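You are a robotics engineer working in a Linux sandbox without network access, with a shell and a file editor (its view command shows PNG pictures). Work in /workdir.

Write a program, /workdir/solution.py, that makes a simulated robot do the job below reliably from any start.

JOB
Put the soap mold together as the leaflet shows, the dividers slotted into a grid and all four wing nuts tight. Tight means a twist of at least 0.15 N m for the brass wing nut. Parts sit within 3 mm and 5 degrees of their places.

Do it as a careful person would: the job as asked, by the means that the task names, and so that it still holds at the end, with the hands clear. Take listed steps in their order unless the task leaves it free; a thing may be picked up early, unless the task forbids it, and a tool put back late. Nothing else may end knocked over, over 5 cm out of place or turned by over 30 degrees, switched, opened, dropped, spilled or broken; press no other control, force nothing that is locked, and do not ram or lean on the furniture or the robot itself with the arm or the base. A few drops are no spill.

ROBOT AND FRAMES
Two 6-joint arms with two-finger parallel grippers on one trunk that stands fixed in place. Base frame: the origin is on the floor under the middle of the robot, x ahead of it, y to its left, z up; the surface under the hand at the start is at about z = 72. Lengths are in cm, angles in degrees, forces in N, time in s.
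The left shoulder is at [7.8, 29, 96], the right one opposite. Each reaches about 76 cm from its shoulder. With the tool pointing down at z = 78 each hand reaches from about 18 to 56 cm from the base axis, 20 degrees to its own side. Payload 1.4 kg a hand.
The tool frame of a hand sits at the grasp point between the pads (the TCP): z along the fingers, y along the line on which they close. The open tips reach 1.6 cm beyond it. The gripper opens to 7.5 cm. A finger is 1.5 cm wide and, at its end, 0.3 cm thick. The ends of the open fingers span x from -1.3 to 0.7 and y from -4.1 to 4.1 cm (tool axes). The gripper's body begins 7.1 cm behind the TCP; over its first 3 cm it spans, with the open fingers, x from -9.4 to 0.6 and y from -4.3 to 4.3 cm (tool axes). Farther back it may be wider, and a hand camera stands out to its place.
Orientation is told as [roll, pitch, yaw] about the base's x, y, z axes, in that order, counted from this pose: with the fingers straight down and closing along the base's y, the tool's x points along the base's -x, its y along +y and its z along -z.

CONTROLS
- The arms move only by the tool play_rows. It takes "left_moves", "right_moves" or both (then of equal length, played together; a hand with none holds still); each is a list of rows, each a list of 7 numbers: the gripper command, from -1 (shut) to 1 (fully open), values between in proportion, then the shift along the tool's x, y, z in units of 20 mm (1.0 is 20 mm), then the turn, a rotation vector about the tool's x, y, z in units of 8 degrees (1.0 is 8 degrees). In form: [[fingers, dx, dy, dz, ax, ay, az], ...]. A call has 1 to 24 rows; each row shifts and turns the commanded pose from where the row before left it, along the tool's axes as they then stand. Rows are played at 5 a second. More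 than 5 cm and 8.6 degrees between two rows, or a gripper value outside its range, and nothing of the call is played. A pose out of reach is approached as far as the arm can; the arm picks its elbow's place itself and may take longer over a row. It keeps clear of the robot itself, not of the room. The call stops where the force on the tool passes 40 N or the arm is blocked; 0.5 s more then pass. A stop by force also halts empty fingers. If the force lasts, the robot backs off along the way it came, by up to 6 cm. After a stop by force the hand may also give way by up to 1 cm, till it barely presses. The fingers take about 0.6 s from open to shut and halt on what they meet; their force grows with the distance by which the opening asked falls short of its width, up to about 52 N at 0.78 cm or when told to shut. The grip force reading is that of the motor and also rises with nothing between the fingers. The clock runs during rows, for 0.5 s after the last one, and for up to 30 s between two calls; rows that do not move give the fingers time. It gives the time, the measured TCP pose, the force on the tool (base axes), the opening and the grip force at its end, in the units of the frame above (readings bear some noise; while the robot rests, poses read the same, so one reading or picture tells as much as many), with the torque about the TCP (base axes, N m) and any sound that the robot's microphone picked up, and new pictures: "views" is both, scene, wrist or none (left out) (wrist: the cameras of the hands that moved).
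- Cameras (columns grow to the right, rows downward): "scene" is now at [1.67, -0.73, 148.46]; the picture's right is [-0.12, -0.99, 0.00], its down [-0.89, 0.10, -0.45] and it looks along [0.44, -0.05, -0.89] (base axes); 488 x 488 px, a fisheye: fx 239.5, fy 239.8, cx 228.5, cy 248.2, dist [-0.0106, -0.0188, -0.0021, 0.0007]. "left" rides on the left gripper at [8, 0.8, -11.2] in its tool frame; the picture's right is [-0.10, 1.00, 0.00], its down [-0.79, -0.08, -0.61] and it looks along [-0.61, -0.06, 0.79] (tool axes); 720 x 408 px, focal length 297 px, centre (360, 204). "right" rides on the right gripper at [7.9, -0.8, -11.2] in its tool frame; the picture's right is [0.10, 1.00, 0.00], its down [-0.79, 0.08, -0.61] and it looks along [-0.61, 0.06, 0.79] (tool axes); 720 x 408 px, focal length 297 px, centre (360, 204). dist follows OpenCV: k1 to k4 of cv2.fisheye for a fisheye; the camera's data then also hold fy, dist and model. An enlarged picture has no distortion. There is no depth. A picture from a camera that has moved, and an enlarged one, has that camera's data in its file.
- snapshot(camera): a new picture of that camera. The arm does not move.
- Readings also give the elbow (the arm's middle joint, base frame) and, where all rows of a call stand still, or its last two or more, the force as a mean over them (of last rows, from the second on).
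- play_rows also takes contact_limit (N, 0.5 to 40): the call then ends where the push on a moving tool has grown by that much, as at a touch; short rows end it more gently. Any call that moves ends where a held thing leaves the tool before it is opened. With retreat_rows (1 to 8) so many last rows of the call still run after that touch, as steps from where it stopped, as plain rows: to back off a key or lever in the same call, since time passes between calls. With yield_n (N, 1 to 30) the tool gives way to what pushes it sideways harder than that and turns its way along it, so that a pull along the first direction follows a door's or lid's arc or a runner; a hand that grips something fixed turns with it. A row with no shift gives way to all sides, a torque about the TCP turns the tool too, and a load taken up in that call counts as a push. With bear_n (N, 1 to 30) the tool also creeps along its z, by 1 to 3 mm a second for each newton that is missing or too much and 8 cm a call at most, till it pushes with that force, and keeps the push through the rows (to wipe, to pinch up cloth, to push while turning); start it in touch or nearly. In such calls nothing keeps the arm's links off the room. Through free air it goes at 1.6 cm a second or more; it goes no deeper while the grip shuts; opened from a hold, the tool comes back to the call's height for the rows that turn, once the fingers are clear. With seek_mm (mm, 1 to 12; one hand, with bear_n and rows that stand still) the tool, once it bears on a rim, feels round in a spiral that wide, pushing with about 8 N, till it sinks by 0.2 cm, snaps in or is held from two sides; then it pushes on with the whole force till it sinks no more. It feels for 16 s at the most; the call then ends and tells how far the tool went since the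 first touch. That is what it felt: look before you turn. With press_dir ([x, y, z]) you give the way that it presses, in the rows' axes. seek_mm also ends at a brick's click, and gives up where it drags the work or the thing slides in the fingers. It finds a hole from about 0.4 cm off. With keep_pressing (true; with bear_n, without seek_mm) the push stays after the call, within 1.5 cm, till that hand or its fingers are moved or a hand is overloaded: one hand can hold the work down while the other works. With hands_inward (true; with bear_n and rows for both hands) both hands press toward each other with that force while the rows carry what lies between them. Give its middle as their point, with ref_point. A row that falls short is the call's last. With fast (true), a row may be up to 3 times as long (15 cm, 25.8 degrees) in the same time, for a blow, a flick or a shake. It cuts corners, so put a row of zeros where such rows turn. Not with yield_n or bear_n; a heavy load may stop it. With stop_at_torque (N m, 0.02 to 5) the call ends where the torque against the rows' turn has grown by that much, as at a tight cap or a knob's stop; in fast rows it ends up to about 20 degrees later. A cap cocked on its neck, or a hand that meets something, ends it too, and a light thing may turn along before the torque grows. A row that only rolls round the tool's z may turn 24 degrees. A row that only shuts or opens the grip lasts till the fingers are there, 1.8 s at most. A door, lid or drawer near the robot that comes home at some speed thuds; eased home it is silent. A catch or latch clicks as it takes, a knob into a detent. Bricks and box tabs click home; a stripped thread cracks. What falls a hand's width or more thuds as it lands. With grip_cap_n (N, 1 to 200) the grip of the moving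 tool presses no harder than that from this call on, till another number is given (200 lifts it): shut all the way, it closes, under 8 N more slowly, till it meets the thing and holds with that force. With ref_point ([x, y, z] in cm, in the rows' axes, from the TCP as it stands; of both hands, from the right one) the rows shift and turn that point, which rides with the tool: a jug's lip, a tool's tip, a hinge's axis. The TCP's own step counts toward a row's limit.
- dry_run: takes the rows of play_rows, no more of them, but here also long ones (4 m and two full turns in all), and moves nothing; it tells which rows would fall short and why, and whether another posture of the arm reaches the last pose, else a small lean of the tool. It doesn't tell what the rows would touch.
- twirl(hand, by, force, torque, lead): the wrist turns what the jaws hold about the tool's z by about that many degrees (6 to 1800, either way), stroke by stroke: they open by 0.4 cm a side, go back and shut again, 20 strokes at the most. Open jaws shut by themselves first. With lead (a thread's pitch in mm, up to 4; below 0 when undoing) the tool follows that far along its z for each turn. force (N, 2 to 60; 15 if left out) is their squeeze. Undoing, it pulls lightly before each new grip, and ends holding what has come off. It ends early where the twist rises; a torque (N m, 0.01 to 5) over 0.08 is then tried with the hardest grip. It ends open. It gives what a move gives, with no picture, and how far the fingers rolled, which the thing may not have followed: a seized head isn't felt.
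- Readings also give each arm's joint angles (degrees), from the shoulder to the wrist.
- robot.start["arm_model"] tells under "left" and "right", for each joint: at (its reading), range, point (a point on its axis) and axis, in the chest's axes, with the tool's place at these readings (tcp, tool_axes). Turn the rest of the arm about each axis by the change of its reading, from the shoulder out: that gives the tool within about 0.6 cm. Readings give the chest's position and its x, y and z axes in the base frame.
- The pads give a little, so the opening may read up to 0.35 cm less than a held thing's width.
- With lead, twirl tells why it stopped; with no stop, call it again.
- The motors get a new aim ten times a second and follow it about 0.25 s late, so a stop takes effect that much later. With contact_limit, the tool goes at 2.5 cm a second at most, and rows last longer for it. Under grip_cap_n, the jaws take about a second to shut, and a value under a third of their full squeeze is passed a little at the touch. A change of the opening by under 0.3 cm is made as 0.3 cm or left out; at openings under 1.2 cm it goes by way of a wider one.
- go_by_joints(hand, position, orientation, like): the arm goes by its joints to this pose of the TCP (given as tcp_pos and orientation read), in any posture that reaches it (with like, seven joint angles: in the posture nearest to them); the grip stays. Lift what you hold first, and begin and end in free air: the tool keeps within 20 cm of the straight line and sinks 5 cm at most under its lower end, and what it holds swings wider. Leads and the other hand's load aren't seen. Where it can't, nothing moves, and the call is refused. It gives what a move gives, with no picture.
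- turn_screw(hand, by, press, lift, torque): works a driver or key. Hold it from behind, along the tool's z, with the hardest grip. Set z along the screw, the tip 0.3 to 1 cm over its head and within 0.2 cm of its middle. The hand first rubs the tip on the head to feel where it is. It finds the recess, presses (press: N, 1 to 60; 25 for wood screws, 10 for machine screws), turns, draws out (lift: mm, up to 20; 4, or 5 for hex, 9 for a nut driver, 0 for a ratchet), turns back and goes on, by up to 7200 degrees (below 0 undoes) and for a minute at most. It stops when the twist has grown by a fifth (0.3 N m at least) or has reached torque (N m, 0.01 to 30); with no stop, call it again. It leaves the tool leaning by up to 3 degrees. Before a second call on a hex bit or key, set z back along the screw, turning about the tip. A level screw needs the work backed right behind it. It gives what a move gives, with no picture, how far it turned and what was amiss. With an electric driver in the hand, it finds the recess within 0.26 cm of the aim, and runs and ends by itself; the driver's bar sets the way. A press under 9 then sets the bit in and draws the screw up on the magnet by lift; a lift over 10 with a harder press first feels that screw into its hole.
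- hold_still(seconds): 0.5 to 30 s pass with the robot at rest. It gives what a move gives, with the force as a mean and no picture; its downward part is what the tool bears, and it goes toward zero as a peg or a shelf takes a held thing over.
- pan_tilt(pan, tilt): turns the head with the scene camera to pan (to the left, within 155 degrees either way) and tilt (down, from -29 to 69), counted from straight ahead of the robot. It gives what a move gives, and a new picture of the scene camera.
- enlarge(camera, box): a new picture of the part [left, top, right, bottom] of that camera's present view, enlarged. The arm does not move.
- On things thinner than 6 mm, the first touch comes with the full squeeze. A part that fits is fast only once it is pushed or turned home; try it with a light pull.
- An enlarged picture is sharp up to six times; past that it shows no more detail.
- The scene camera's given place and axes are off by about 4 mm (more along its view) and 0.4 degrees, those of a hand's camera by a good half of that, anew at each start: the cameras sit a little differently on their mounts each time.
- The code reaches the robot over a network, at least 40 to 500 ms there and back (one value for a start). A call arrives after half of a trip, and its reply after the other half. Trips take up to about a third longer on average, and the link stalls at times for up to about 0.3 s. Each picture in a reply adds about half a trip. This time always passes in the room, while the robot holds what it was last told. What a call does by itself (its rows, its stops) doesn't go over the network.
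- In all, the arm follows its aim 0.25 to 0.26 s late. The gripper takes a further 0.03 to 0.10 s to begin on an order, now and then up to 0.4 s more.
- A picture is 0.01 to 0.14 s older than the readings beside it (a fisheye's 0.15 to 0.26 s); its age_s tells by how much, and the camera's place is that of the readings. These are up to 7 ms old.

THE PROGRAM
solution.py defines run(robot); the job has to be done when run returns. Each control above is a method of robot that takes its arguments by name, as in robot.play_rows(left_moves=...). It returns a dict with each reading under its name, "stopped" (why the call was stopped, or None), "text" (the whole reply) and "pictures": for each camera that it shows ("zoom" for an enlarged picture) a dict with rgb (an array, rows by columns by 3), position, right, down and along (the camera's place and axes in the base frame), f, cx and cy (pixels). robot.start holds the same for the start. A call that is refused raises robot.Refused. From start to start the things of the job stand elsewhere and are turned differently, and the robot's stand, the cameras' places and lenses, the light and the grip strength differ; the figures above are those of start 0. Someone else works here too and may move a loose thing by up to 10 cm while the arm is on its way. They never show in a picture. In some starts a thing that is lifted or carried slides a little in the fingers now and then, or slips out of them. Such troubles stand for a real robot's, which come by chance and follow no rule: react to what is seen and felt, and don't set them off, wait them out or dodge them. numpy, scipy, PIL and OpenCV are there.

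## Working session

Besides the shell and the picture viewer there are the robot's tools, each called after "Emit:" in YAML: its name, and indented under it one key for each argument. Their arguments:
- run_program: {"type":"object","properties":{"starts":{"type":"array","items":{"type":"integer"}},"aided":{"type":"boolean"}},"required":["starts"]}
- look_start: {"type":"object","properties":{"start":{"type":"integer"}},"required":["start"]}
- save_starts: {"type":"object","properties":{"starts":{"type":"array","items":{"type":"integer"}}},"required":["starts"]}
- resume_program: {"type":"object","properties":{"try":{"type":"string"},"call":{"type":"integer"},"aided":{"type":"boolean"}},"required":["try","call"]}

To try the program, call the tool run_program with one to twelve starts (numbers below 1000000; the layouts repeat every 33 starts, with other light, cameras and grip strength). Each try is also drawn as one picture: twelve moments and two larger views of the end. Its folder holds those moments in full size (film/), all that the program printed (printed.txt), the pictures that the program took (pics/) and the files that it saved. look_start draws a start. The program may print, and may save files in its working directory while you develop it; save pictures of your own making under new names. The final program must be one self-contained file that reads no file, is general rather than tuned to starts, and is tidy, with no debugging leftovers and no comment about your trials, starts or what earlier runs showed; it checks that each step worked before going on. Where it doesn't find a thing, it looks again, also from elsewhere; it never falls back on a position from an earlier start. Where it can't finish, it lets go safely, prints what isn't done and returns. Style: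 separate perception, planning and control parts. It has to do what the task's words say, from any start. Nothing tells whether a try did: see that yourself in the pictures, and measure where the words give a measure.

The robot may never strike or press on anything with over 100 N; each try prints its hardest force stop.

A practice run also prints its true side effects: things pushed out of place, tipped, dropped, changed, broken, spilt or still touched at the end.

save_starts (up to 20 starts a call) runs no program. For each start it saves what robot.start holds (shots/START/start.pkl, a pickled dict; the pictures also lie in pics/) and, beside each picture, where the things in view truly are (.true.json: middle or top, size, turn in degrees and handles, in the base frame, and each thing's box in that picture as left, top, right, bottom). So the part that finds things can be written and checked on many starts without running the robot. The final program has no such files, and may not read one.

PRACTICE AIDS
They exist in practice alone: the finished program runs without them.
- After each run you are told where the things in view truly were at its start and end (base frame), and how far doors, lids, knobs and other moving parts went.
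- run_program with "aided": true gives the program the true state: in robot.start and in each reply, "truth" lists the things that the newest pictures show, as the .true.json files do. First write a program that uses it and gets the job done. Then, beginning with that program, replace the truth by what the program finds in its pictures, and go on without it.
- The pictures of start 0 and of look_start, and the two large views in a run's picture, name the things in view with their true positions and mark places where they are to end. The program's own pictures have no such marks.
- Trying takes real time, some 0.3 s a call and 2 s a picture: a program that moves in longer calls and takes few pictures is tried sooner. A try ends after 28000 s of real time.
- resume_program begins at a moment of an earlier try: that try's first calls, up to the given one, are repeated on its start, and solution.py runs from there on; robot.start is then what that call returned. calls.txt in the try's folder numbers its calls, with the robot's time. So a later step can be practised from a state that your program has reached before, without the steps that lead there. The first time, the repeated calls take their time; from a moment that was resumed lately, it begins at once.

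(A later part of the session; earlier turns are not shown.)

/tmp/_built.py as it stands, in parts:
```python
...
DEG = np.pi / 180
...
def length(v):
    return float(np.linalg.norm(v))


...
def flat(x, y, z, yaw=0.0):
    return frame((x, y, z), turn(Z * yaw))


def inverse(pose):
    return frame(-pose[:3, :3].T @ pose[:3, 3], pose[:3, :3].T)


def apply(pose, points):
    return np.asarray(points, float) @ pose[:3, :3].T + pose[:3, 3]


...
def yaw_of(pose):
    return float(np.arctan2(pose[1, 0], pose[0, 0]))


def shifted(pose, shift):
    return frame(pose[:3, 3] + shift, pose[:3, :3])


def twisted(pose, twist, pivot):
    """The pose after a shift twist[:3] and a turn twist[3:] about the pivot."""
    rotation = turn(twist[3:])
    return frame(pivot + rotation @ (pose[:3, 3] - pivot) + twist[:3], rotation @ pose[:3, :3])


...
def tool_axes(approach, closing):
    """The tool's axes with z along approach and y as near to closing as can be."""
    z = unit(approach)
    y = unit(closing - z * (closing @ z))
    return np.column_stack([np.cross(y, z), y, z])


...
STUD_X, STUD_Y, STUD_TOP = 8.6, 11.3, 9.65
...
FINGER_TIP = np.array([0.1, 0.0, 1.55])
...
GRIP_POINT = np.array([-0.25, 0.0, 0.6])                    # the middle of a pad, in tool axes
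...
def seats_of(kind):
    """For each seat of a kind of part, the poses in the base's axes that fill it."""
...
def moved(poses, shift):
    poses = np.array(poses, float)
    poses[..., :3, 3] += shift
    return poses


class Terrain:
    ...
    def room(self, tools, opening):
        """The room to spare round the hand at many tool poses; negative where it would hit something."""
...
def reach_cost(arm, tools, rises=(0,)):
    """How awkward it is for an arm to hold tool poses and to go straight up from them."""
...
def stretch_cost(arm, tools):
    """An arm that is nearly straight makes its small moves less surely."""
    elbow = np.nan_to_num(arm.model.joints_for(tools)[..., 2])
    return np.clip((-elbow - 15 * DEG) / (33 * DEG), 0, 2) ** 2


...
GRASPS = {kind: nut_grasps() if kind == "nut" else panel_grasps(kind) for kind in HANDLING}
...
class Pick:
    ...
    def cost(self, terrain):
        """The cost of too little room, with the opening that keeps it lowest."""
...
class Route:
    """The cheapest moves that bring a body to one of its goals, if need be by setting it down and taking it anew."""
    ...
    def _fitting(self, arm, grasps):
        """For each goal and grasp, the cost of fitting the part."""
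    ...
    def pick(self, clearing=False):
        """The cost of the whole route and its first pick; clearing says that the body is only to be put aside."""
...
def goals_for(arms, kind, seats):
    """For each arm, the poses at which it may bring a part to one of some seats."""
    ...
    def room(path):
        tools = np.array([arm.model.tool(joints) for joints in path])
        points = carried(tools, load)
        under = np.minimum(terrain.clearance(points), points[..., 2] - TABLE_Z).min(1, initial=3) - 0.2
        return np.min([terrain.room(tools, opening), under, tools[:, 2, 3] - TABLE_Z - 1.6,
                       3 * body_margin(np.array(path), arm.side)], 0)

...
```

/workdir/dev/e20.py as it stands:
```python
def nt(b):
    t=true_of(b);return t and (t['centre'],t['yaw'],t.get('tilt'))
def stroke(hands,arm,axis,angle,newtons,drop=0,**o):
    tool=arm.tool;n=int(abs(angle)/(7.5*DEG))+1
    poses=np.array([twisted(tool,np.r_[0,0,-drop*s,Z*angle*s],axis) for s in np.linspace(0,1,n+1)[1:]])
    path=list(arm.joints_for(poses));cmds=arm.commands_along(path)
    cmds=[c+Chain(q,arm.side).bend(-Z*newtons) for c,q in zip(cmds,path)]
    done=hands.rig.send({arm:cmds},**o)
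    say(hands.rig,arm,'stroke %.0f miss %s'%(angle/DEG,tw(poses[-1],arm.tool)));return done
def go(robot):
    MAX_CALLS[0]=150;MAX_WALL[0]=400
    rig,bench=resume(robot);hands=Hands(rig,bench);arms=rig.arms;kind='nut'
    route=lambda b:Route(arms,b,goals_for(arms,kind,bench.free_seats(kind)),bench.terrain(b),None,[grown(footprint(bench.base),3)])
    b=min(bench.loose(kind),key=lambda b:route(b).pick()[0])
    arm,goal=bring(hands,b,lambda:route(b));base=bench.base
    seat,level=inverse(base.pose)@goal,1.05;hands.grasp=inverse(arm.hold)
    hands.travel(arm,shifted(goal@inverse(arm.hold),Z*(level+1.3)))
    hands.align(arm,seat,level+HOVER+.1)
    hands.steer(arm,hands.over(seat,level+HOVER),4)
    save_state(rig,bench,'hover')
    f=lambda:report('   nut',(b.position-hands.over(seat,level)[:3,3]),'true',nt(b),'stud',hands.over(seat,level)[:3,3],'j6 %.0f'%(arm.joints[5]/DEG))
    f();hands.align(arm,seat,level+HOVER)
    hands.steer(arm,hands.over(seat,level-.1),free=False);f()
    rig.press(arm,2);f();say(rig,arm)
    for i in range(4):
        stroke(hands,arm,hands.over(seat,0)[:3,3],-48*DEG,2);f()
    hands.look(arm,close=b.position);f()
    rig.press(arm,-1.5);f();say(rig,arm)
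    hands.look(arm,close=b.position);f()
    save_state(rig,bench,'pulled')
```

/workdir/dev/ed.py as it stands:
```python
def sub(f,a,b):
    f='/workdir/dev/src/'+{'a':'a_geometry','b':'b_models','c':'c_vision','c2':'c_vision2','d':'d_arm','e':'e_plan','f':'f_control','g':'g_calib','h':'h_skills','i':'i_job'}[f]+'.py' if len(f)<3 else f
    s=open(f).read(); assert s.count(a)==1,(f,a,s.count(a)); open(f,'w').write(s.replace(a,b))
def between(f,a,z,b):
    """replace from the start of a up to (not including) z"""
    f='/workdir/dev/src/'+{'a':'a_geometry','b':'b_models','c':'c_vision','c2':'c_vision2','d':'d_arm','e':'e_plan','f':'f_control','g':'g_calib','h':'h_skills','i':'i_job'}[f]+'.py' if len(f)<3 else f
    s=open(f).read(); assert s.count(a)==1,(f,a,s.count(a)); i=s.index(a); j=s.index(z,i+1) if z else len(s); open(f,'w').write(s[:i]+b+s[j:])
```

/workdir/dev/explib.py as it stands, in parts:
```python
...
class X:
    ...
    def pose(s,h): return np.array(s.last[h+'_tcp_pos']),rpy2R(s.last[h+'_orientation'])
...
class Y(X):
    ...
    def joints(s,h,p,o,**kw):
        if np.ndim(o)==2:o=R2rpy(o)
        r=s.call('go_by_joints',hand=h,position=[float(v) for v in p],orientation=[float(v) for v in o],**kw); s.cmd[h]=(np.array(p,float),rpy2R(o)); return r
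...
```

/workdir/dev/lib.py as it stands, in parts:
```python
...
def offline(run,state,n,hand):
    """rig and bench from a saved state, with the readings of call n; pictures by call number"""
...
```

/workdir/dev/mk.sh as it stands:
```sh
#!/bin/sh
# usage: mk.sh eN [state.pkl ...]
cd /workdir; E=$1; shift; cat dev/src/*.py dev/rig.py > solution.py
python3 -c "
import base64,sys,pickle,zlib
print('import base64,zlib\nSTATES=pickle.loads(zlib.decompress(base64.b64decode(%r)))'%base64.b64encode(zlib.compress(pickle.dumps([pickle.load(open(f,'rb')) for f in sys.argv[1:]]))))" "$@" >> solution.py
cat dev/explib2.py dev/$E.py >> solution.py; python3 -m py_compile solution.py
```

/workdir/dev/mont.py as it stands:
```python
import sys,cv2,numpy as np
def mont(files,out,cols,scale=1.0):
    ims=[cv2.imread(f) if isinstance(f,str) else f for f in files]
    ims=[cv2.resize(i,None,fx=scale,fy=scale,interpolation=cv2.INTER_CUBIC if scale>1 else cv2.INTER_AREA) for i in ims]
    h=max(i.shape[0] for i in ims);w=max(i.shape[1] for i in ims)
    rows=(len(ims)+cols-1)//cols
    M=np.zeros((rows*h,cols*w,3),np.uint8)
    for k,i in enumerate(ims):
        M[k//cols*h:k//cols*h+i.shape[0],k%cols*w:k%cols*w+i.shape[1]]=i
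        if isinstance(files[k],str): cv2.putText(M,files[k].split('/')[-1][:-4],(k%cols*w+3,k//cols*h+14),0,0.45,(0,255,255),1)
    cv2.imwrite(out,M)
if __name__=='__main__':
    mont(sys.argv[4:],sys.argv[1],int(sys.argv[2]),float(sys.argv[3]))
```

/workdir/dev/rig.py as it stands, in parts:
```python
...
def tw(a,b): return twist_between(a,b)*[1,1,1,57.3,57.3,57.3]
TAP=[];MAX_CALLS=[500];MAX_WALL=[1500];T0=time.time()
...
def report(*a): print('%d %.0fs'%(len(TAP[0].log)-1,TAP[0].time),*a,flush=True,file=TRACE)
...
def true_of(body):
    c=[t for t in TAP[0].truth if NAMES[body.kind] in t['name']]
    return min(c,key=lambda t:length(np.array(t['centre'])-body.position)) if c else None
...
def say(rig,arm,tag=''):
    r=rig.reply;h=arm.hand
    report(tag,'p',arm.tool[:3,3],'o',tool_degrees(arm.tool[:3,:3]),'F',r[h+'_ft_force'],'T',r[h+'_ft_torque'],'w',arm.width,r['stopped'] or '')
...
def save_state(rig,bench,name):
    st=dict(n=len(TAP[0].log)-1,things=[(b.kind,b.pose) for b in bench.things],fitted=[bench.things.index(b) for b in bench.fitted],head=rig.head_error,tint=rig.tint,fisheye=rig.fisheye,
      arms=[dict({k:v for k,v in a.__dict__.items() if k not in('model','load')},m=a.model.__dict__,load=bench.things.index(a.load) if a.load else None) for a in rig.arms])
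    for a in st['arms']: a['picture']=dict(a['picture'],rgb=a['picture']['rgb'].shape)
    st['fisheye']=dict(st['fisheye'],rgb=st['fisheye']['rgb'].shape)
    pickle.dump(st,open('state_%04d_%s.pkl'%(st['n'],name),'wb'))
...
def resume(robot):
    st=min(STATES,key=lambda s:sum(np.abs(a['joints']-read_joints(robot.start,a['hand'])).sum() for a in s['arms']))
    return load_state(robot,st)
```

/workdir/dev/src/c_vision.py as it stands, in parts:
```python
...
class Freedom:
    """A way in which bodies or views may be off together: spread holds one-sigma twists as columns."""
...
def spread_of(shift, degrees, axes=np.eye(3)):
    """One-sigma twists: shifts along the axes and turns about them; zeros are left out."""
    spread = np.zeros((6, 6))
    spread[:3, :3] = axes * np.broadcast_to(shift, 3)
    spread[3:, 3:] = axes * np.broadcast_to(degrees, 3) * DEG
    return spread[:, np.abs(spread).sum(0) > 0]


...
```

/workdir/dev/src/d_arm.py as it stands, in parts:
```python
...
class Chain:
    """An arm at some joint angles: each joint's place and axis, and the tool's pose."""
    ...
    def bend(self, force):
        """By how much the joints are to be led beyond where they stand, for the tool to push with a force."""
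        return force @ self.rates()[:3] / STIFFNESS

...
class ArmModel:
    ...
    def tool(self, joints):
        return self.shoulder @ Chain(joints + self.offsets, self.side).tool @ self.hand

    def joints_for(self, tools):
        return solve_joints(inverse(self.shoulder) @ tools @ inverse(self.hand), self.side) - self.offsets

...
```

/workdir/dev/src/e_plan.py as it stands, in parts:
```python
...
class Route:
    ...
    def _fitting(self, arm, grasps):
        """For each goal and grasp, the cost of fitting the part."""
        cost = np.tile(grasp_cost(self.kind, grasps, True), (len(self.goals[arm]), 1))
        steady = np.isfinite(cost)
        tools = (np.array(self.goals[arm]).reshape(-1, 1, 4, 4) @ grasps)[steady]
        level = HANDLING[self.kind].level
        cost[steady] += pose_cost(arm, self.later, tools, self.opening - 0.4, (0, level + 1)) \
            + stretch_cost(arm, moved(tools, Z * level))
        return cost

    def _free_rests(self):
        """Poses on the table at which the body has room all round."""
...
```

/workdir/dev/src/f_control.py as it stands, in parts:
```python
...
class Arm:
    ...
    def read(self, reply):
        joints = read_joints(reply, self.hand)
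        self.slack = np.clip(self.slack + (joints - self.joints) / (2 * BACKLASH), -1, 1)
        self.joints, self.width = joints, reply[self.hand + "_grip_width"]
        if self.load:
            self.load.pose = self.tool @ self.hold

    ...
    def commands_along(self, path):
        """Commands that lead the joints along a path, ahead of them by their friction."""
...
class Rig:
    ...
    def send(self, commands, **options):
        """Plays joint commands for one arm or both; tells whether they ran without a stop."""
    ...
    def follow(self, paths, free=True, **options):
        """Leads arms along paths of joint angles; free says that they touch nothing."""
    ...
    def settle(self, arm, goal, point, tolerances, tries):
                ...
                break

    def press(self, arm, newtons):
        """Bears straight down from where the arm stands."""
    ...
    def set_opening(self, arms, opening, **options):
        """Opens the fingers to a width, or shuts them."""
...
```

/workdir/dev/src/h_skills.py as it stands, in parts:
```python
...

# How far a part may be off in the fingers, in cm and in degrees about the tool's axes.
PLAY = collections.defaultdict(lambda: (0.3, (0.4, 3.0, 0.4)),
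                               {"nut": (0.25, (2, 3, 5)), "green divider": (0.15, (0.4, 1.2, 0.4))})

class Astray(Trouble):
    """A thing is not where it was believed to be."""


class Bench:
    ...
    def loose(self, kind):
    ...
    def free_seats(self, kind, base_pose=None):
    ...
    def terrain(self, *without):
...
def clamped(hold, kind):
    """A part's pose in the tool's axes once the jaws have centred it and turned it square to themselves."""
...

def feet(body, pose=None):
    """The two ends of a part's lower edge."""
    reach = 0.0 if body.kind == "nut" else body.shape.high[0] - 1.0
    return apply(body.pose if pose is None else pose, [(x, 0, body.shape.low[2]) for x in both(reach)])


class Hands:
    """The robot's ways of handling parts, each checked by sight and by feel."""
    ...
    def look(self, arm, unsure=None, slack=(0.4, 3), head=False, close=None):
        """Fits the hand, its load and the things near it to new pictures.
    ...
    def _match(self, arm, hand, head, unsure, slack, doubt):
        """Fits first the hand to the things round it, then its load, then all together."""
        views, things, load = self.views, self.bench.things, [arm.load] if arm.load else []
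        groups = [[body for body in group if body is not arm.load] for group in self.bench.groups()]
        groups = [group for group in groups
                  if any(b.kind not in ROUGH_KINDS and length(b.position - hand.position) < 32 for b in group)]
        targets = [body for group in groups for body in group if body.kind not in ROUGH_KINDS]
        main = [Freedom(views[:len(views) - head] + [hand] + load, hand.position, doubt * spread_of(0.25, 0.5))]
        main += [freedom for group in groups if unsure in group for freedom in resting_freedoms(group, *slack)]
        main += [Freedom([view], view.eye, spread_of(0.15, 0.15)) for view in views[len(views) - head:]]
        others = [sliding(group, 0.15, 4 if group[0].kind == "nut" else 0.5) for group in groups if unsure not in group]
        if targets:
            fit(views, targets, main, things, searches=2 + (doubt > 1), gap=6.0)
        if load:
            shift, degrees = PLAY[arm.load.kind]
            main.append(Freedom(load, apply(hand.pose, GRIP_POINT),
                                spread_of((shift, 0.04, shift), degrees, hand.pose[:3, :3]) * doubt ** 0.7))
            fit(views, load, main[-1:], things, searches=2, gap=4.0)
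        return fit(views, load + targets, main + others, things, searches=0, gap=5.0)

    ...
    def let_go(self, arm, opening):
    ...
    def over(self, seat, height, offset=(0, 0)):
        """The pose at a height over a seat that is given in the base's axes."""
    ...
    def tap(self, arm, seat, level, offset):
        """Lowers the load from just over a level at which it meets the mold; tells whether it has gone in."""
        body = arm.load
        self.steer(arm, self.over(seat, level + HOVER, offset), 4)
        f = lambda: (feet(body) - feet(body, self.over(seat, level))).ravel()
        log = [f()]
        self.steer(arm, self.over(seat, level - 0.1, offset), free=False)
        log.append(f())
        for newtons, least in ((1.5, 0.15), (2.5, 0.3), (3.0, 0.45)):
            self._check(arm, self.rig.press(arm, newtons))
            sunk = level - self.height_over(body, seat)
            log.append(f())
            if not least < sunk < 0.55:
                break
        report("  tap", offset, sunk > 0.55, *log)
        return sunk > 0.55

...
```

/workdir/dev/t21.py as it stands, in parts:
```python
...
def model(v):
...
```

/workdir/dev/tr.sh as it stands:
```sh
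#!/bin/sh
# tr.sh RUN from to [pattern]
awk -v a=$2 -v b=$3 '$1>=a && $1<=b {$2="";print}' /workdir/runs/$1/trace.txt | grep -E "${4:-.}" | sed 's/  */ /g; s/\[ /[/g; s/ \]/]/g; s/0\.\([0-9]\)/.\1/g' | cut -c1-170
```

```bash
cd /workdir; sh dev/tr.sh 032_start7 0 200
```

```text
4 inspect .55
4 take right nut [-.07 .03 0. 0. 0. .5] skew [0. 0. 0.]
6 down [-.1 .05 -.02] [.02 -.28 -.13 -.38]
7 shut 1.39 [-.08 .02 -.01]
12 align .52 .57 [.27 -.03 .48 .27 -.03 .48] [.13 -.2 .66] 23.0
14 nut [-.01 -.03 .34] true ([31.0, -11.2, 83.2], -35.0, 1) stud [31.63 -1.9 81.65] j6 -66
17 align .51 .53 [.03 -.06 -.15 .03 -.06 -.15] [.18 -.28 .22] 27.0
18 nut [-.01 -.05 -.1] true ([31.0, -11.1, 82.9], -37.0, 1) stud [31.61 -1.87 81.65] j6 -67
19 nut [-.12 -.37 -.27] true ([3.9, -11.4, 82.7], -37.0, 0) stud [31.61 -1.87 81.65] j6 -67
19 p [31.37 -11.19 83.52] o [.52 -.61 -38.31] F [.5, .1, .6] T [.03, .04, .02] w 1.39
20 stroke -48 miss [-.07 -.14 -.1 -.32 .18 .01] p [31.14 -11.04 83.41] o [.32 -.92 -86.3] F [3.6, .5, 1.9] T [-.03, .0, .07] w 1.39
20 nut [-.42 -.31 -.37] true ([3.7, -11.3, 82.6], -85.0, 0) stud [31.61 -1.87 81.65] j6 -116
21 stroke -48 miss [-.05 -.47 -.02 .1 -.09 46.86] p [31.12 -11.1 83.4] o [.37 -.8 -87.45] F [-.4, -.7, -.1] T [.02, .0, .05] w 1.39
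21 nut [-.45 -.37 -.39] true ([3.7, -11.3, 82.6], -86.0, 0) stud [31.61 -1.87 81.65] j6 -117
22 stroke -48 miss [.04 -.47 -.01 -.01 -.04 47.97] p [31.14 -11.13 83.39] o [.41 -.79 -87.48] F [.0, .8, -.1] T [.03, .0, .03] w 1.39
22 nut [-.42 -.39 -.39] true ([3.7, -11.3, 82.6], -86.0, 0) stud [31.61 -1.87 81.65] j6 -117
23 stroke -48 miss [.06 -.45 0. -.01 -0. 47.88] p [31.17 -11.14 83.4] o [.41 -.8 -87.6] F [1.4, 1.6, 1.0] T [.0, .0, .06] w 1.39
23 nut [-.4 -.41 -.39] true ([3.7, -11.3, 82.6], -86.0, 0) stud [31.61 -1.87 81.65] j6 -117
25 nut [-.51 -.28 -.44] true ([3.7, -11.3, 82.6], -86.0, 0) stud [31.64 -1.95 81.65] j6 -117
26 nut [-.49 -.25 -.4] true ([3.8, -11.3, 82.6], -86.0, 1) stud [31.64 -1.95 81.65] j6 -118
26 p [31.09 -11.13 83.28] o [1.65 -.82 -87.64] F [1.2, 2.0, .3] T [-.06, .03, .0] w 1.39
28 nut [-.51 -.24 -.38] true ([3.8, -11.3, 82.6], -86.0, 1) stud [31.64 -1.95 81.65] j6 -118
```

```bash
cd /workdir; python3 dev/mont.py /tmp/m.png 3 0.75 runs/032_start7/look_0017_*.jpg runs/032_start7/look_0025_*.jpg runs/032_start7/look_0004_1.jpg
```

```text
(no output)
```

View /tmp/m.png

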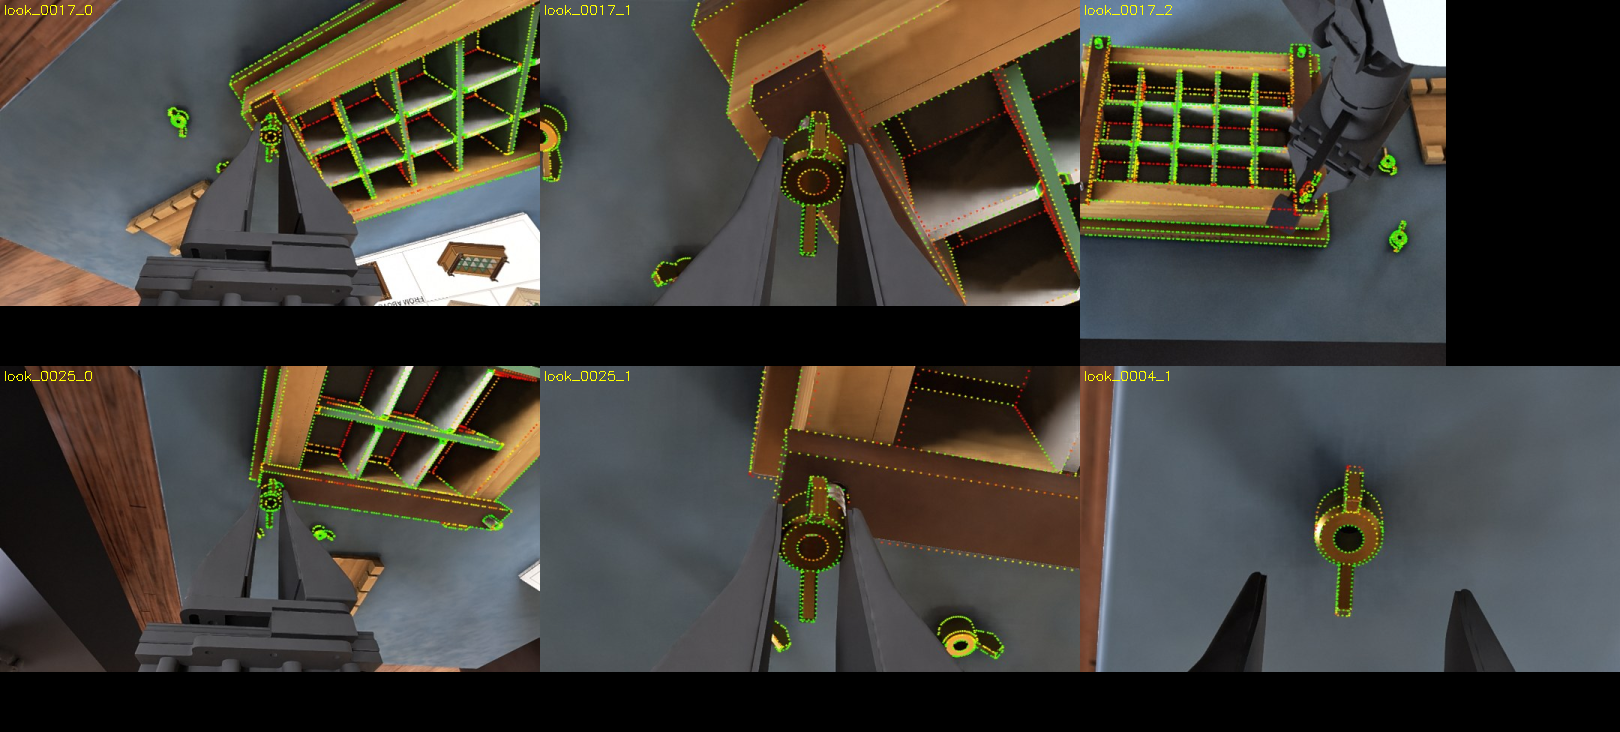

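```bash
cd /workdir/dev; cat > p.py <<'EOF'
from ed import *
sub('e','''            + stretch_cost(arm, moved(tools, Z * level))
''','''            + stretch_cost(arm, moved(tools, Z * level))
        if self.kind == "nut":
            cost[steady] += np.where(arm.model.joints_for(tools)[:, 5] > 0, 0, np.inf)
''')
between('h','# How far a part may be off in the fingers','class Astray','''

''')
sub('h','''            shift, degrees = PLAY[arm.load.kind]
            main.append(Freedom(load, apply(hand.pose, GRIP_POINT),
                                spread_of((shift, 0.04, shift), degrees, hand.pose[:3, :3]) * doubt ** 0.7))
''','''            main.append(Freedom(load, apply(hand.pose, GRIP_POINT),
                                play_of(arm.load, hand.pose, views[0].eye) * doubt ** 0.7))
''')
sub('h','''def feet(''','''def play_of(load, tool, eye):
    """How a part may be off in the fingers. A nut is too small to show how far it is from the camera."""
    if load.kind == "nut":
        sight = tool_axes(apply(load.pose, Z) - eye, tool[:3, 1])
        return np.hstack([spread_of((0.25, 0.04, 0), 0, sight), spread_of(0, (2, 3, 5), tool[:3, :3])])
    shift, pitch = (0.15, 1.2) if load.kind == "green divider" else (0.3, 3.0)
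    return spread_of((shift, 0.04, shift), (0.4, pitch, 0.4), tool[:3, :3])


def feet(''')
sub('h','self.over(seat, level - 0.1, offset)','self.over(seat, level - 0.2, offset)')
sub('/workdir/dev/e20.py','level-.1)','level-.2)')
sub('/workdir/dev/e20.py',"t=true_of(b);return t and (t['centre'],t['yaw'],t.get('tilt'))","""t=true_of(b);B=true_of(TAP[1].base)
    if not t or not B: return None
    p=apply(inverse(flat(*B['centre'][:2],72,(B['yaw']+90)*DEG)),t['centre']);p[:2]-=np.sign(p[:2])*[STUD_X,STUD_Y];p[2]-=9.65+.95
    return '%s y%s t%s'%(p,t['yaw'],t.get('tilt'))""")
sub('/workdir/dev/e20.py',"kind='nut'\n","kind='nut';TAP.append(bench)\n")
sub('/workdir/dev/e20.py',",'stud',hands.over(seat,level)[:3,3]","")
sub('/workdir/dev/e20.py',"say(hands.rig,arm,'stroke %.0f miss %s'%(angle/DEG,tw(poses[-1],arm.tool)))","r=hands.rig.reply;report('stroke %.0f'%(angle/DEG),tw(poses[-1],arm.tool),r[arm.hand+'_ft_force'],r[arm.hand+'_ft_torque'][2],r['stopped'] or '',r.get('sound',''))")
EOF
python3 p.py; cd ..; sh dev/mk.sh e20 runs/030_start7/state_0422* runs/030_start0/state_0477* runs/030_start10/state_0349*; python3 -c "
import pickle;L=pickle.load(open('runs/032_start7/log.pkl','rb'));r=L[20][2];print(r.keys());print([t for t in r['truth'] if 'nut' in t['name'] or 'base' in t['name']][-2:])"
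```

```text
dict_keys(['stopped', 'text', 'time', 'left_tcp_pos', 'left_orientation', 'left_ft_force', 'left_ft_torque', 'left_grip_width', 'left_gripper_force', 'left_joint angles', 'left_elbow', 'right_tcp_pos', 'right_orientation', 'right_ft_force', 'right_ft_torque', 'right_grip_width', 'right_gripper_force', 'right_joint angles', 'right_elbow', "right joints allow a turn about the tool's z of", 'chest position', 'chest axes', 'head pan, tilt', 'truth'])
[{'name': 'brass wing nut', 'centre': [53.2, 41.2, 73.0], 'size': [3.4, 1.5, 1.9], 'yaw': 64.0, 'tilt': 0, 'foot_top_z': [72.0, 73.9]}, {'name': 'brass wing nut', 'centre': [30.7, -11.3, 82.6], 'size': [3.4, 1.5, 1.9], 'yaw': -85.0, 'tilt': 0, 'foot_top_z': [81.7, 83.6]}]
```

Emit:
resume_program:
  try: "030_start7"
  call: 422
  aided: true

```text
start 7: the program ran to its end; ended at 789 s after 35 calls; force stops 0; side effects: soap nut4 is still touched; picture: runs/033_start7/film.png
truly, at the start (base frame, cm): long mold wall middle [54.3, 12.9, 74.5], turned 6.0 degrees; short mold wall middle [61.0, -35.8, 74.5], turned -109.0 degrees; dark clamp bar middle [47.4, -53.3, 72.6], turned 32.0 degrees; long mold wall middle [55.2, 18.6, 74.5], turned 3.0 degrees; short mold wall middle [70.3, -32.6, 74.5], turned -93.0 degrees; dark clamp bar middle [64.8, 43.5, 72.6], turned -142.0 degrees; long white divider middle [54.5, 29.9, 75.0], turned 2.0 degrees; long white divider middle [54.7, 25.7, 75.0], turned 2.0 degrees; short green divider middle [44.5, -28.3, 75.0], turned 3.0 degrees; short green divider middle [44.7, -32.5, 75.0], turned 3.0 degrees; short green divider middle [44.9, -36.7, 75.0], turned 3.0 degrees; short green divider middle [45.1, -40.9, 75.0], turned 3.0 degrees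; brass wing nut middle [32.4, 5.6, 72.7], turned 128.0 degrees; brass wing nut middle [36.9, -1.7, 72.7], turned -93.0 degrees; brass wing nut middle [39.3, 4.5, 72.7], turned 54.0 degrees; brass wing nut middle [44.0, 5.9, 72.7], turned 102.0 degrees
truly, at the end (base frame, cm): long mold wall middle [31.9, 0.1, 76.9], turned 88.0 degrees; short mold wall middle [39.9, -11.6, 76.9], turned 178.0 degrees; dark clamp bar middle [39.8, -11.5, 80.0], turned -2.0 degrees; long mold wall middle [48.6, -0.5, 76.9], turned -92.0 degrees; dark clamp bar middle [40.7, 11.1, 80.0], turned 178.0 degrees; long white divider middle [42.8, -0.2, 76.6], turned -92.0 degrees; long white divider middle [37.8, 0.0, 76.6], turned -92.0 degrees; short green divider middle [40.6, 6.4, 76.6], turned -2.0 degrees; short green divider middle [40.3, 2.1, 76.6], turned -2.0 degrees; short green divider middle [40.3, -2.3, 76.6], turned -2.0 degrees; short green divider middle [40.0, -6.6, 76.6], turned -2.0 degrees; brass wing nut middle [39.1, -22.1, 73.0], turned 18.0 degrees; brass wing nut middle [30.0, -22.2, 73.0], turned -19.0 degrees; brass wing nut middle [53.2, 41.2, 73.0], turned 64.0 degrees; brass wing nut middle [48.4, -11.9, 82.1], turned -62.0 degrees; soap mold base middle [40.2, -0.3, 76.8], turned -92.0 degrees
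wall 68 s, cpu 6 s, 36 calls
```

```bash
cd /workdir; sh dev/tr.sh 033_start7 0 200
```

```text
4 inspect .54
4 take right nut [-.08 -0. 0. 0. 0. .39] skew [0. 0. 0.]
7 down [-.04 .04 .03] [-.03 -.13 -.05 .04]
8 shut 1.39 [-.13 .1 -.02]
14 align .38 .53 [-.19 .09 .85 -.19 .09 .85] [-0. -0. .78] -15.0
18 align .38 .54 [-.14 .07 -.26 -.14 .07 -.26] [-.02 -.01 -1.07] -11.0
21 nut [-.02 -.02 .31] true None j6 99
24 align .35 .54 [.08 -.13 .09 .08 -.13 .09] [-0. -0. .17] -14.0
25 nut [.03 -.06 -.12] true None j6 98
26 nut [-.1 -.04 -.36] true None j6 98
26 p [48.49 -11.64 83.16] o [-.25 .57 126.45] F [-.1, -.4, 1.6] T [-.03, .0, -.01] w 1.39
27 stroke -48 [0. -.13 -.18 -.07 -.19 .27] [-5.2, -3.2, .0] .1
27 nut [-.09 -.09 -.54] true None j6 52
28 stroke -48 [.2 -.15 .03 -.05 -.33 .07] [3.4, .7, 2.9] .06
28 nut [.08 -.14 -.5] true None j6 8
29 stroke -48 [.03 -.01 -.05 -.24 -.19 .12] [-3.9, -1.4, -1.0] .1
29 nut [-.01 -.17 -.56] true None j6 -36
30 stroke -48 [.1 -.02 -.02 -.15 -.37 .38] [9.4, 3.9, .4] .09
30 nut [-.02 -.14 -.57] true None j6 -81
32 nut [-.1 .08 -.37] true [-0. -.01 -.5] y-62.0 t0 j6 -81
33 nut [-.1 .13 -.32] true [-0. -.01 -.5] y-62.0 t0 j6 -81
33 p [48.74 -11.58 83.21] o [-.41 -.75 -64.88] F [3.1, 1.7, -2.0] T [-.04, .03, .0] w 1.39
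35 nut [-.11 .1 -.32] true [-0. -.01 -.5] y-62.0 t0 j6 -81
```

```bash
cd /workdir; tail -3 runs/033_start7/calls.txt; cat > dev/e21.py <<'EOF'
BASE=[]
def nt(b):
    t=true_of(b);B=true_of(TAP[1].base)
    if B: BASE.append(B)
    if not t or not BASE: return t and t['foot_top_z']
    B=BASE[-1]
    p=apply(inverse(flat(*B['centre'][:2],72,(B['yaw']+90)*DEG)),t['centre']);p[:2]-=np.sign(p[:2])*[STUD_X,STUD_Y];p[2]-=9.65+.95
    return '%s y%s t%s B%s %s'%(p,t['yaw'],t.get('tilt'),B['centre'][:2],B['yaw'])
def stroke(hands,arm,axis,angle,newtons,drop=0,step=7.5,**o):
    tool=arm.tool;n=int(abs(angle)/(step*DEG))+1
    poses=np.array([twisted(tool,np.r_[0,0,-drop*s,Z*angle*s],axis) for s in np.linspace(0,1,n+1)[1:]])
    path=list(arm.joints_for(poses));cmds=arm.commands_along(path)
    cmds=[c+Chain(q,arm.side).bend(-Z*newtons) for c,q in zip(cmds,path)]
    done=hands.rig.send({arm:cmds},**o)
    r=hands.rig.reply;report('stroke %.0f'%(angle/DEG),tw(poses[-1],arm.tool),r[arm.hand+'_ft_force'],r[arm.hand+'_ft_torque'][2],r['stopped'] or '',arm.width,r['text'][-60:] if not done else '');return done
def go(robot):
    MAX_CALLS[0]=200;MAX_WALL[0]=600
    rig,bench=resume(robot);hands=Hands(rig,bench);TAP.append(bench)
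    arm=next(a for a in rig.arms if a.load);b=arm.load;base=bench.base
    seat=min((s[0] for s in seats_of('nut')),key=lambda s:length(apply(base.pose,s[:3,3])-b.position));level=1.05
    f=lambda:report('   nut',(b.position-hands.over(seat,level)[:3,3]),'true',nt(b),'j6 %.0f'%(arm.joints[5]/DEG))
    rig.press(arm,-4);f();rig.press(arm,-4);f();rig.follow({arm:[arm.joints]},free=False)
    grasp=min(GRASPS['nut'],key=lambda g:length(tw(g,inverse(arm.hold))))
    z=-.5
    for i in range(14):
        yaw=yaw_of(b.pose);hands.let_go(arm,4.6)
        axis=hands.over(seat,level+z)[:3,3];b.pose=flat(*axis,yaw+np.pi)
        if b not in bench.fitted: bench.fitted.append(b)
        stroke(hands,arm,axis,np.pi,0)
        if i%2==0:
            m=hands.look(arm,close=axis,head=i==0);axis=b.position
        rig.settle(arm,b.pose@grasp,FINGER_TIP,[.1,.15,.1]+[1.5*DEG]*3,3)
        report('  at',tw(b.pose@grasp,arm.tool))
        rig.set_opening([arm],0);arm.load,arm.hold=b,clamped(inverse(arm.tool)@b.pose,'nut')
        done=stroke(hands,arm,axis,-np.pi*.999,0,stop_at_torque=.25);f()
        t=true_of(b)
        if t: z=t['centre'][2]-82.6
        if not done: break
    save_state(rig,bench,'tight')
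    for _ in range(3):
        stroke(hands,arm,axis,-4*DEG,0,step=1);f()
EOF
sh dev/mk.sh e21 runs/033_start7/state_0035*
```

```text
455 788.1 s play_rows
456 788.3 s snapshot
457 788.7 s enlarge
```

Emit:
resume_program:
  try: "033_start7"
  call: 457
  aided: true

```text
start 7: the program ran to its end; ended at 1009 s after 108 calls; force stops 0; side effects: soap nut4 is still touched; picture: runs/034_start7/film.png
truly, at the start (base frame, cm): long mold wall middle [54.3, 12.9, 74.5], turned 6.0 degrees; short mold wall middle [61.0, -35.8, 74.5], turned -109.0 degrees; dark clamp bar middle [47.4, -53.3, 72.6], turned 32.0 degrees; long mold wall middle [55.2, 18.6, 74.5], turned 3.0 degrees; short mold wall middle [70.3, -32.6, 74.5], turned -93.0 degrees; dark clamp bar middle [64.8, 43.5, 72.6], turned -142.0 degrees; long white divider middle [54.5, 29.9, 75.0], turned 2.0 degrees; long white divider middle [54.7, 25.7, 75.0], turned 2.0 degrees; short green divider middle [44.5, -28.3, 75.0], turned 3.0 degrees; short green divider middle [44.7, -32.5, 75.0], turned 3.0 degrees; short green divider middle [44.9, -36.7, 75.0], turned 3.0 degrees; short green divider middle [45.1, -40.9, 75.0], turned 3.0 degrees; brass wing nut middle [32.4, 5.6, 72.7], turned 128.0 degrees; brass wing nut middle [36.9, -1.7, 72.7], turned -93.0 degrees; brass wing nut middle [39.3, 4.5, 72.7], turned 54.0 degrees; brass wing nut middle [44.0, 5.9, 72.7], turned 102.0 degrees
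truly, at the end (base frame, cm): long mold wall middle [31.9, 0.1, 76.9], turned 88.0 degrees; short mold wall middle [39.9, -11.6, 76.9], turned 178.0 degrees; dark clamp bar middle [39.8, -11.5, 80.0], turned -2.0 degrees; long mold wall middle [48.6, -0.5, 76.9], turned -92.0 degrees; short mold wall middle [40.7, 11.1, 76.9], turned -2.0 degrees; dark clamp bar middle [40.7, 11.1, 80.0], turned 178.0 degrees; long white divider middle [42.8, -0.2, 76.6], turned -92.0 degrees; long white divider middle [37.9, 0.0, 76.6], turned -92.0 degrees; short green divider middle [40.6, 6.4, 76.6], turned -2.0 degrees; short green divider middle [40.4, 2.1, 76.6], turned -2.0 degrees; short green divider middle [40.3, -2.3, 76.6], turned -2.0 degrees; short green divider middle [40.1, -6.6, 76.6], turned -2.0 degrees; brass wing nut middle [53.2, 41.2, 73.0], turned 64.0 degrees; brass wing nut middle [48.4, -11.9, 81.5], turned 106.0 degrees; soap mold base middle [40.2, -0.3, 76.8], turned -92.0 degrees; wide divider holder middle [44.8, -34.6, 73.0], turned -87.0 degrees
wall 349 s, cpu 7 s, 109 calls
```

```bash
cd /workdir; sh dev/tr.sh 034_start7 0 200
```

```text
1 nut [-.11 .14 -.27] true [-0. -.01 -.5] y-62.0 t0 B[4.2, -.3] -92.0 j6 -81
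2 nut [-.12 .16 -.28] true [-0. -.01 -.5] y-62.0 t0 B[4.2, -.3] -92.0 j6 -81
6 stroke 180 [-.04 .01 .06 -.07 -.2 .31] [-4.2, -2.5, -1.3] -.03 4.58
11 at [-.04 -.08 .08 .62 -.4 .2]
13 stroke -180 [-.03 -.16 0. -.56 -.09 .31] [3.8, 1.6, .1] .08 1.39
13 nut [.01 -.16 -.49] true [-0. -.01 -.6] y119.0 t0 B[4.2, -.3] -92.0 j6 -80
16 stroke 180 [.16 .08 .08 -.27 -.28 -0.] [1.6, .7, .0] -.05 4.58
19 at [.04 .02 .15 .32 -.66 .18]
21 stroke -180 [-.03 -.17 .11 -.62 .16 .55] [8.0, 2.3, -1.5] .07 1.39
21 nut [.05 -.15 -.49] true [-0. -.01 -.6] y-6.0 t0 B[4.2, -.3] -92.0 j6 -79
24 stroke 180 [.16 .14 .2 .09 -.32 -.09] [6.1, 2.9, -1.1] -.01 4.58
29 at [.01 .01 .03 -.19 -.8 .19]
32 stroke -180 [-.03 -.24 .04 -.54 .28 .12] [5.1, 2.0, .1] .06 1.39
32 nut [.03 -.23 -.56] true [-0. -.01 -.7] y121.0 t0 B[4.2, -.3] -92.0 j6 -77
35 stroke 180 [.05 .09 .14 .14 -.25 -.25] [-1.1, -.7, .0] -.03 4.58
38 at [-.08 -.03 -.03 -.49 -1.21 .08]
41 stroke -180 [-.03 -.2 -.03 -.64 .08 .26] [-1.4, -.1, -.6] .1 1.39
41 nut [.01 -.19 -.73] true [-0. -.01 -.7] y-58.0 t0 B[4.2, -.3] -92.0 j6 -77
44 stroke 180 [.04 .11 .19 .08 -.22 -.13] [-1.7, -1.2, -.4] -.02 4.58
47 at [-.04 .02 .04 .59 -.98 .53]
49 stroke -180 [.02 -.22 .03 -.52 -.11 -.03] [-1.5, -.8, -.1] .08 1.39
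49 nut [.05 -.22 -.67] true [-0. -.01 -.8] y123.0 t0 B[4.2, -.3] -92.0 j6 -77
52 stroke 180 [.09 .07 .12 .33 -.27 -.16] [.6, -.3, -.6] .01 4.58
54 at [-.06 -0. .02 .45 -.82 -0.]
56 stroke -180 [.02 -.21 .01 -.27 .19 .29] [3.0, 1.4, -.5] .08 1.39
56 nut [.04 -.2 -.79] true [-0. -.01 -.8] y-56.0 t0 B[4.2, -.3] -92.0 j6 -76
59 stroke 180 [.12 .09 .09 .24 -.04 .03] [4.2, 2.7, -.2] -.03 4.58
62 at [-.06 .02 .05 .39 -.93 .27]
64 stroke -180 [-.03 -.21 .03 -.34 .3 .19] [7.2, 2.9, .8] .11 1.39
64 nut [.03 -.18 -.77] true [-0. -.01 -.9] y125.0 t0 B[4.2, -.3] -92.0 j6 -75
67 stroke 180 [.07 .03 .04 .1 -.11 .11] [5.2, 3.2, -1.4] -.06 4.58
70 at [-.11 -.04 .05 -.23 -1.2 .28]
72 stroke -180 [-.11 -.15 .08 -.3 .32 .56] [-2.4, -.7, -1.8] .06 1.36
72 nut [-.04 -.11 -.82] true [-0. -.01 -.9] y-53.0 t0 B[4.2, -.3] -92.0 j6 -74
75 stroke 180 [.1 .05 .18 .1 -.06 .36] [7.3, 4.5, -1.2] -.04 4.58
80 at [.08 .06 .12 -.52 -.95 .05]
82 stroke -180 [.06 -.19 0. -.34 .03 .14] [.0, .0, .5] .03 1.36
82 nut [.04 -.21 -.9] true [-0. -.01 -1.] y129.0 t0 B[4.2, -.3] -92.0 j6 -74
85 stroke 180 [-.03 -.1 -.04 -.13 0. -.02] [-.4, -.8, -1.0] -.05 4.58
88 at [-.01 .03 .01 -.55 -1.27 .39]
90 stroke -180 [.03 -.27 -.02 -.34 -.17 .27] [5.4, 2.4, .0] .05 1.36
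90 nut [.04 -.28 -1.02] true [-0. -.01 -1.] y-48.0 t0 B[4.2, -.3] -92.0 j6 -73
93 stroke 180 [.03 .05 .08 .19 -.13 .11] [7.8, 2.9, .2] -.06 4.55
97 at [.02 -0. -.03 .86 -.35 -0.]
99 stroke -180 [.03 -.11 .01 -.35 -.13 .69] [-1.3, -1.3, -.4] .14 1.36
99 nut [.03 -.12 -.99] true [-0. -.01 -1.1] y137.0 t0 B[4.2, -.3] -92.0 j6 -73
102 stroke 180 [-0. -.09 .07 .09 -.01 .08] [-4.7, -1.0, -1.8] -.06 4.64
103 at [.05 -.02 -0. .86 -.37 .29]
105 stroke -180 [.07 -.15 .07 .11 .24 144.51] [4.6, 2.1, 1.7] -.07 stopped in row 6 (right hand): the torque grew by the amount asked; the commanded pose is now the measu
105 nut [.06 0. -1.03] true [-0. -.01 -1.1] y11.0 t0 B[4.2, -.3] -92.0 j6 62
106 stroke -4 [-.04 -.1 -.08 -.09 .11 2.28] [-8.3, -4.4, .5] .36 1.3
106 nut [.01 -.1 -1.11] true [-0. -.01 -1.1] y109.0 t0 B[4.2, -.3] -92.0 j6 61
107 stroke -4 [.02 .01 -.01 .04 -.01 2.16] [-5.4, -2.8, 1.0] .28 1.3
107 nut [.02 -.09 -1.12] true [-0. -.01 -1.1] y107.0 t0 B[4.2, -.3] -92.0 j6 59
108 stroke -4 [-0. .01 -.01 -.23 .12 2.47] [-8.9, -4.8, 1.0] .33 1.3
108 nut [0. -.09 -1.13] true [-0. -.01 -1.1] y106.0 t0 B[4.2, -.3] -92.0 j6 58
```

```bash
cd /workdir; cat > dev/t39.py <<'EOF'
exec(open('/workdir/dev/lib.py').read())
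for run,st in (('030_start11',420),('030_start3',326)):
    rig,bench,arm,L=offline(run,st,st,'right');arms=rig.arms;kind='green divider'
    for b in bench.loose(kind):
        r=Route(arms,b,goals_for(arms,kind,bench.free_seats(kind)),bench.terrain(b));c,p=r.pick()
        g=p.grasp;print(run,round(c,2),p.arm.hand,g[:3,3],g[:3,2],r._fitting(p.arm,g[None]).ravel())
        tools=np.array(r.goals[p.arm])@g
        print(r.later.room(tools,r.opening-.4),reach_cost(p.arm,tools,(0,5.4)))
        for d in ((.15,0,0),(-.15,0,0),(0,0,-.15)): print('   ',d,r.later.room(np.array(r.goals[p.arm])@shifted(g,d),r.opening-.4))
EOF
python3 dev/t39.py
```

```text
030_start11 0.67 right [-0.85  0.    1.85] [ 0.17  0.   -0.98] [0.66  inf  inf  inf]
[ 0.25  0.25 -0.    0.25] [ 0. inf  0. inf]
    (0.15, 0, 0) [0.25 0.25 0.25 0.25]
    (-0.15, 0, 0) [-0. -0. -0. -0.]
    (0, 0, -0.15) [ 0.12  0.12 -0.    0.12]
030_start11 0.67 right [-0.85  0.    1.85] [ 0.17  0.   -0.98] [0.66  inf  inf  inf]
[ 0.25  0.25 -0.    0.25] [ 0. inf  0. inf]
    (0.15, 0, 0) [0.25 0.25 0.25 0.25]
    (-0.15, 0, 0) [-0. -0. -0. -0.]
    (0, 0, -0.15) [ 0.12  0.12 -0.    0.12]
030_start3 0.57 right [-0.25  0.    1.75] [ 0.  0. -1.] [0.57  inf 2.52  inf]
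[0.25 0.25 0.25 0.25] [0.    inf 0.56  inf]
    (0.15, 0, 0) [-0. -0. -0. -0.]
    (-0.15, 0, 0) [0.25 0.25 0.25 0.25]
    (0, 0, -0.15) [0.16 0.16 0.16 0.16]
030_start3 0.57 right [-0.25  0.    1.75] [ 0.  0. -1.] [0.57  inf 2.52  inf]
[0.25 0.25 0.25 0.25] [0.    inf 0.56  inf]
    (0.15, 0, 0) [-0. -0. -0. -0.]
    (-0.15, 0, 0) [0.25 0.25 0.25 0.25]
    (0, 0, -0.15) [0.16 0.16 0.16 0.16]
```

```bash
cd /workdir; grep -h -B2 -A2 ASTRAY runs/030_start{0,7,3}/trace.txt 2>/dev/null | cut -c1-130 || true; for s in 0 7 3; do grep -B2 -A2 ASTRAY runs/030_start$s/trace.txt | cut -c1-130; done | head -0; grep -h ASTRAY runs/02*/trace.txt | cut -d' ' -f3- | sort | uniq -c; python3 - <<'EOF'
import pickle,glob,collections,re
c=collections.Counter()
for f in glob.glob('/workdir/runs/0[23]*/log.pkl'):
    for n,k,r,_ in pickle.load(open(f,'rb')):
        if r.get('stopped'): c[re.sub(r'\d+','N',r['stopped'])[:110]]+=1
        for l in r.get('text','').split('\n'):
            if 'sound' in l or 'heard' in l: c[(f.split('/')[3],l[:80])]+=1
for k,v in c.items(): print(v,k)
EOF
```

```text
64 141s   down [-0.   -0.08  0.  ] [0.04 0.79 0.43 0.5 ]
65 142s   shut 0.0 [-0.43 -0.92 -0.21]
67 144s ASTRAY the fingers did not close well on the nut
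71 150s lost [('nut', 0.02)]
71 150s found nut [ 37.7  -20.07  72.01]
--
59 134s   set [ 0.1  -0.27 -0.09 -0.82 -0.43 -0.02]
64 139s   lies 0.15 [ 0.19 -1.78  0.    0.    0.   -7.06]
64 139s ASTRAY the nut has not stayed as it was set down
69 151s lost [('nut', 0.33)]
69 151s found nut [ 30.55 -32.4   73.13]
--
93 192s   down [ 0.03  0.01 -0.06] [ 0.05  0.64  1.64 -0.1 ]
94 193s   shut 0.0 [-0.03 -0.12 -0.28]
96 196s ASTRAY the fingers did not close well on the nut
101 203s lost [('nut', 0.67)]
101 203s found nut [37.97 -1.56 73.13]
--
34 93s   down [-0.03 -0.08 -0.01] [0.05 0.83 1.59 0.1 ]
35 94s   shut 0.0 [-0.47 -0.58 -0.28]
37 97s ASTRAY the fingers did not close well on the nut
41 102s lost [('nut', 0.76)]
41 102s found nut [ 35.16 -10.43  73.13]
--
95 189s   down [-0.05  0.19 -0.09] [-0.04 -0.24 -0.85  1.53]
96 190s   shut 0.0 [ 0.08 -0.15 -0.34]
98 192s ASTRAY the fingers did not close well on the nut
103 201s lost [('nut', 0.46)]
103 201s found nut [ 30.53 -15.41  72.79]
      1 ASTRAY the fingers did not close well on the nut
      5 ASTRAY the nut has not stayed as it was set down
      2 ASTRAY the nut has slipped out of the fingers
     17 ASTRAY the nut is not where it was
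      5 ASTRAY the short wall is not where it was
1 stopped in row N (right hand): the held thing left the tool; the commanded pose is now the measured one
2 stopped in row N (left hand): the held thing left the tool; the commanded pose is now the measured one
1 stopped in row N (right hand): the torque grew by the amount asked; the commanded pose is now the measured one
2 stopped in row N (right hand): the force on the tool passed its limit at N N (the readings are from after the 
```

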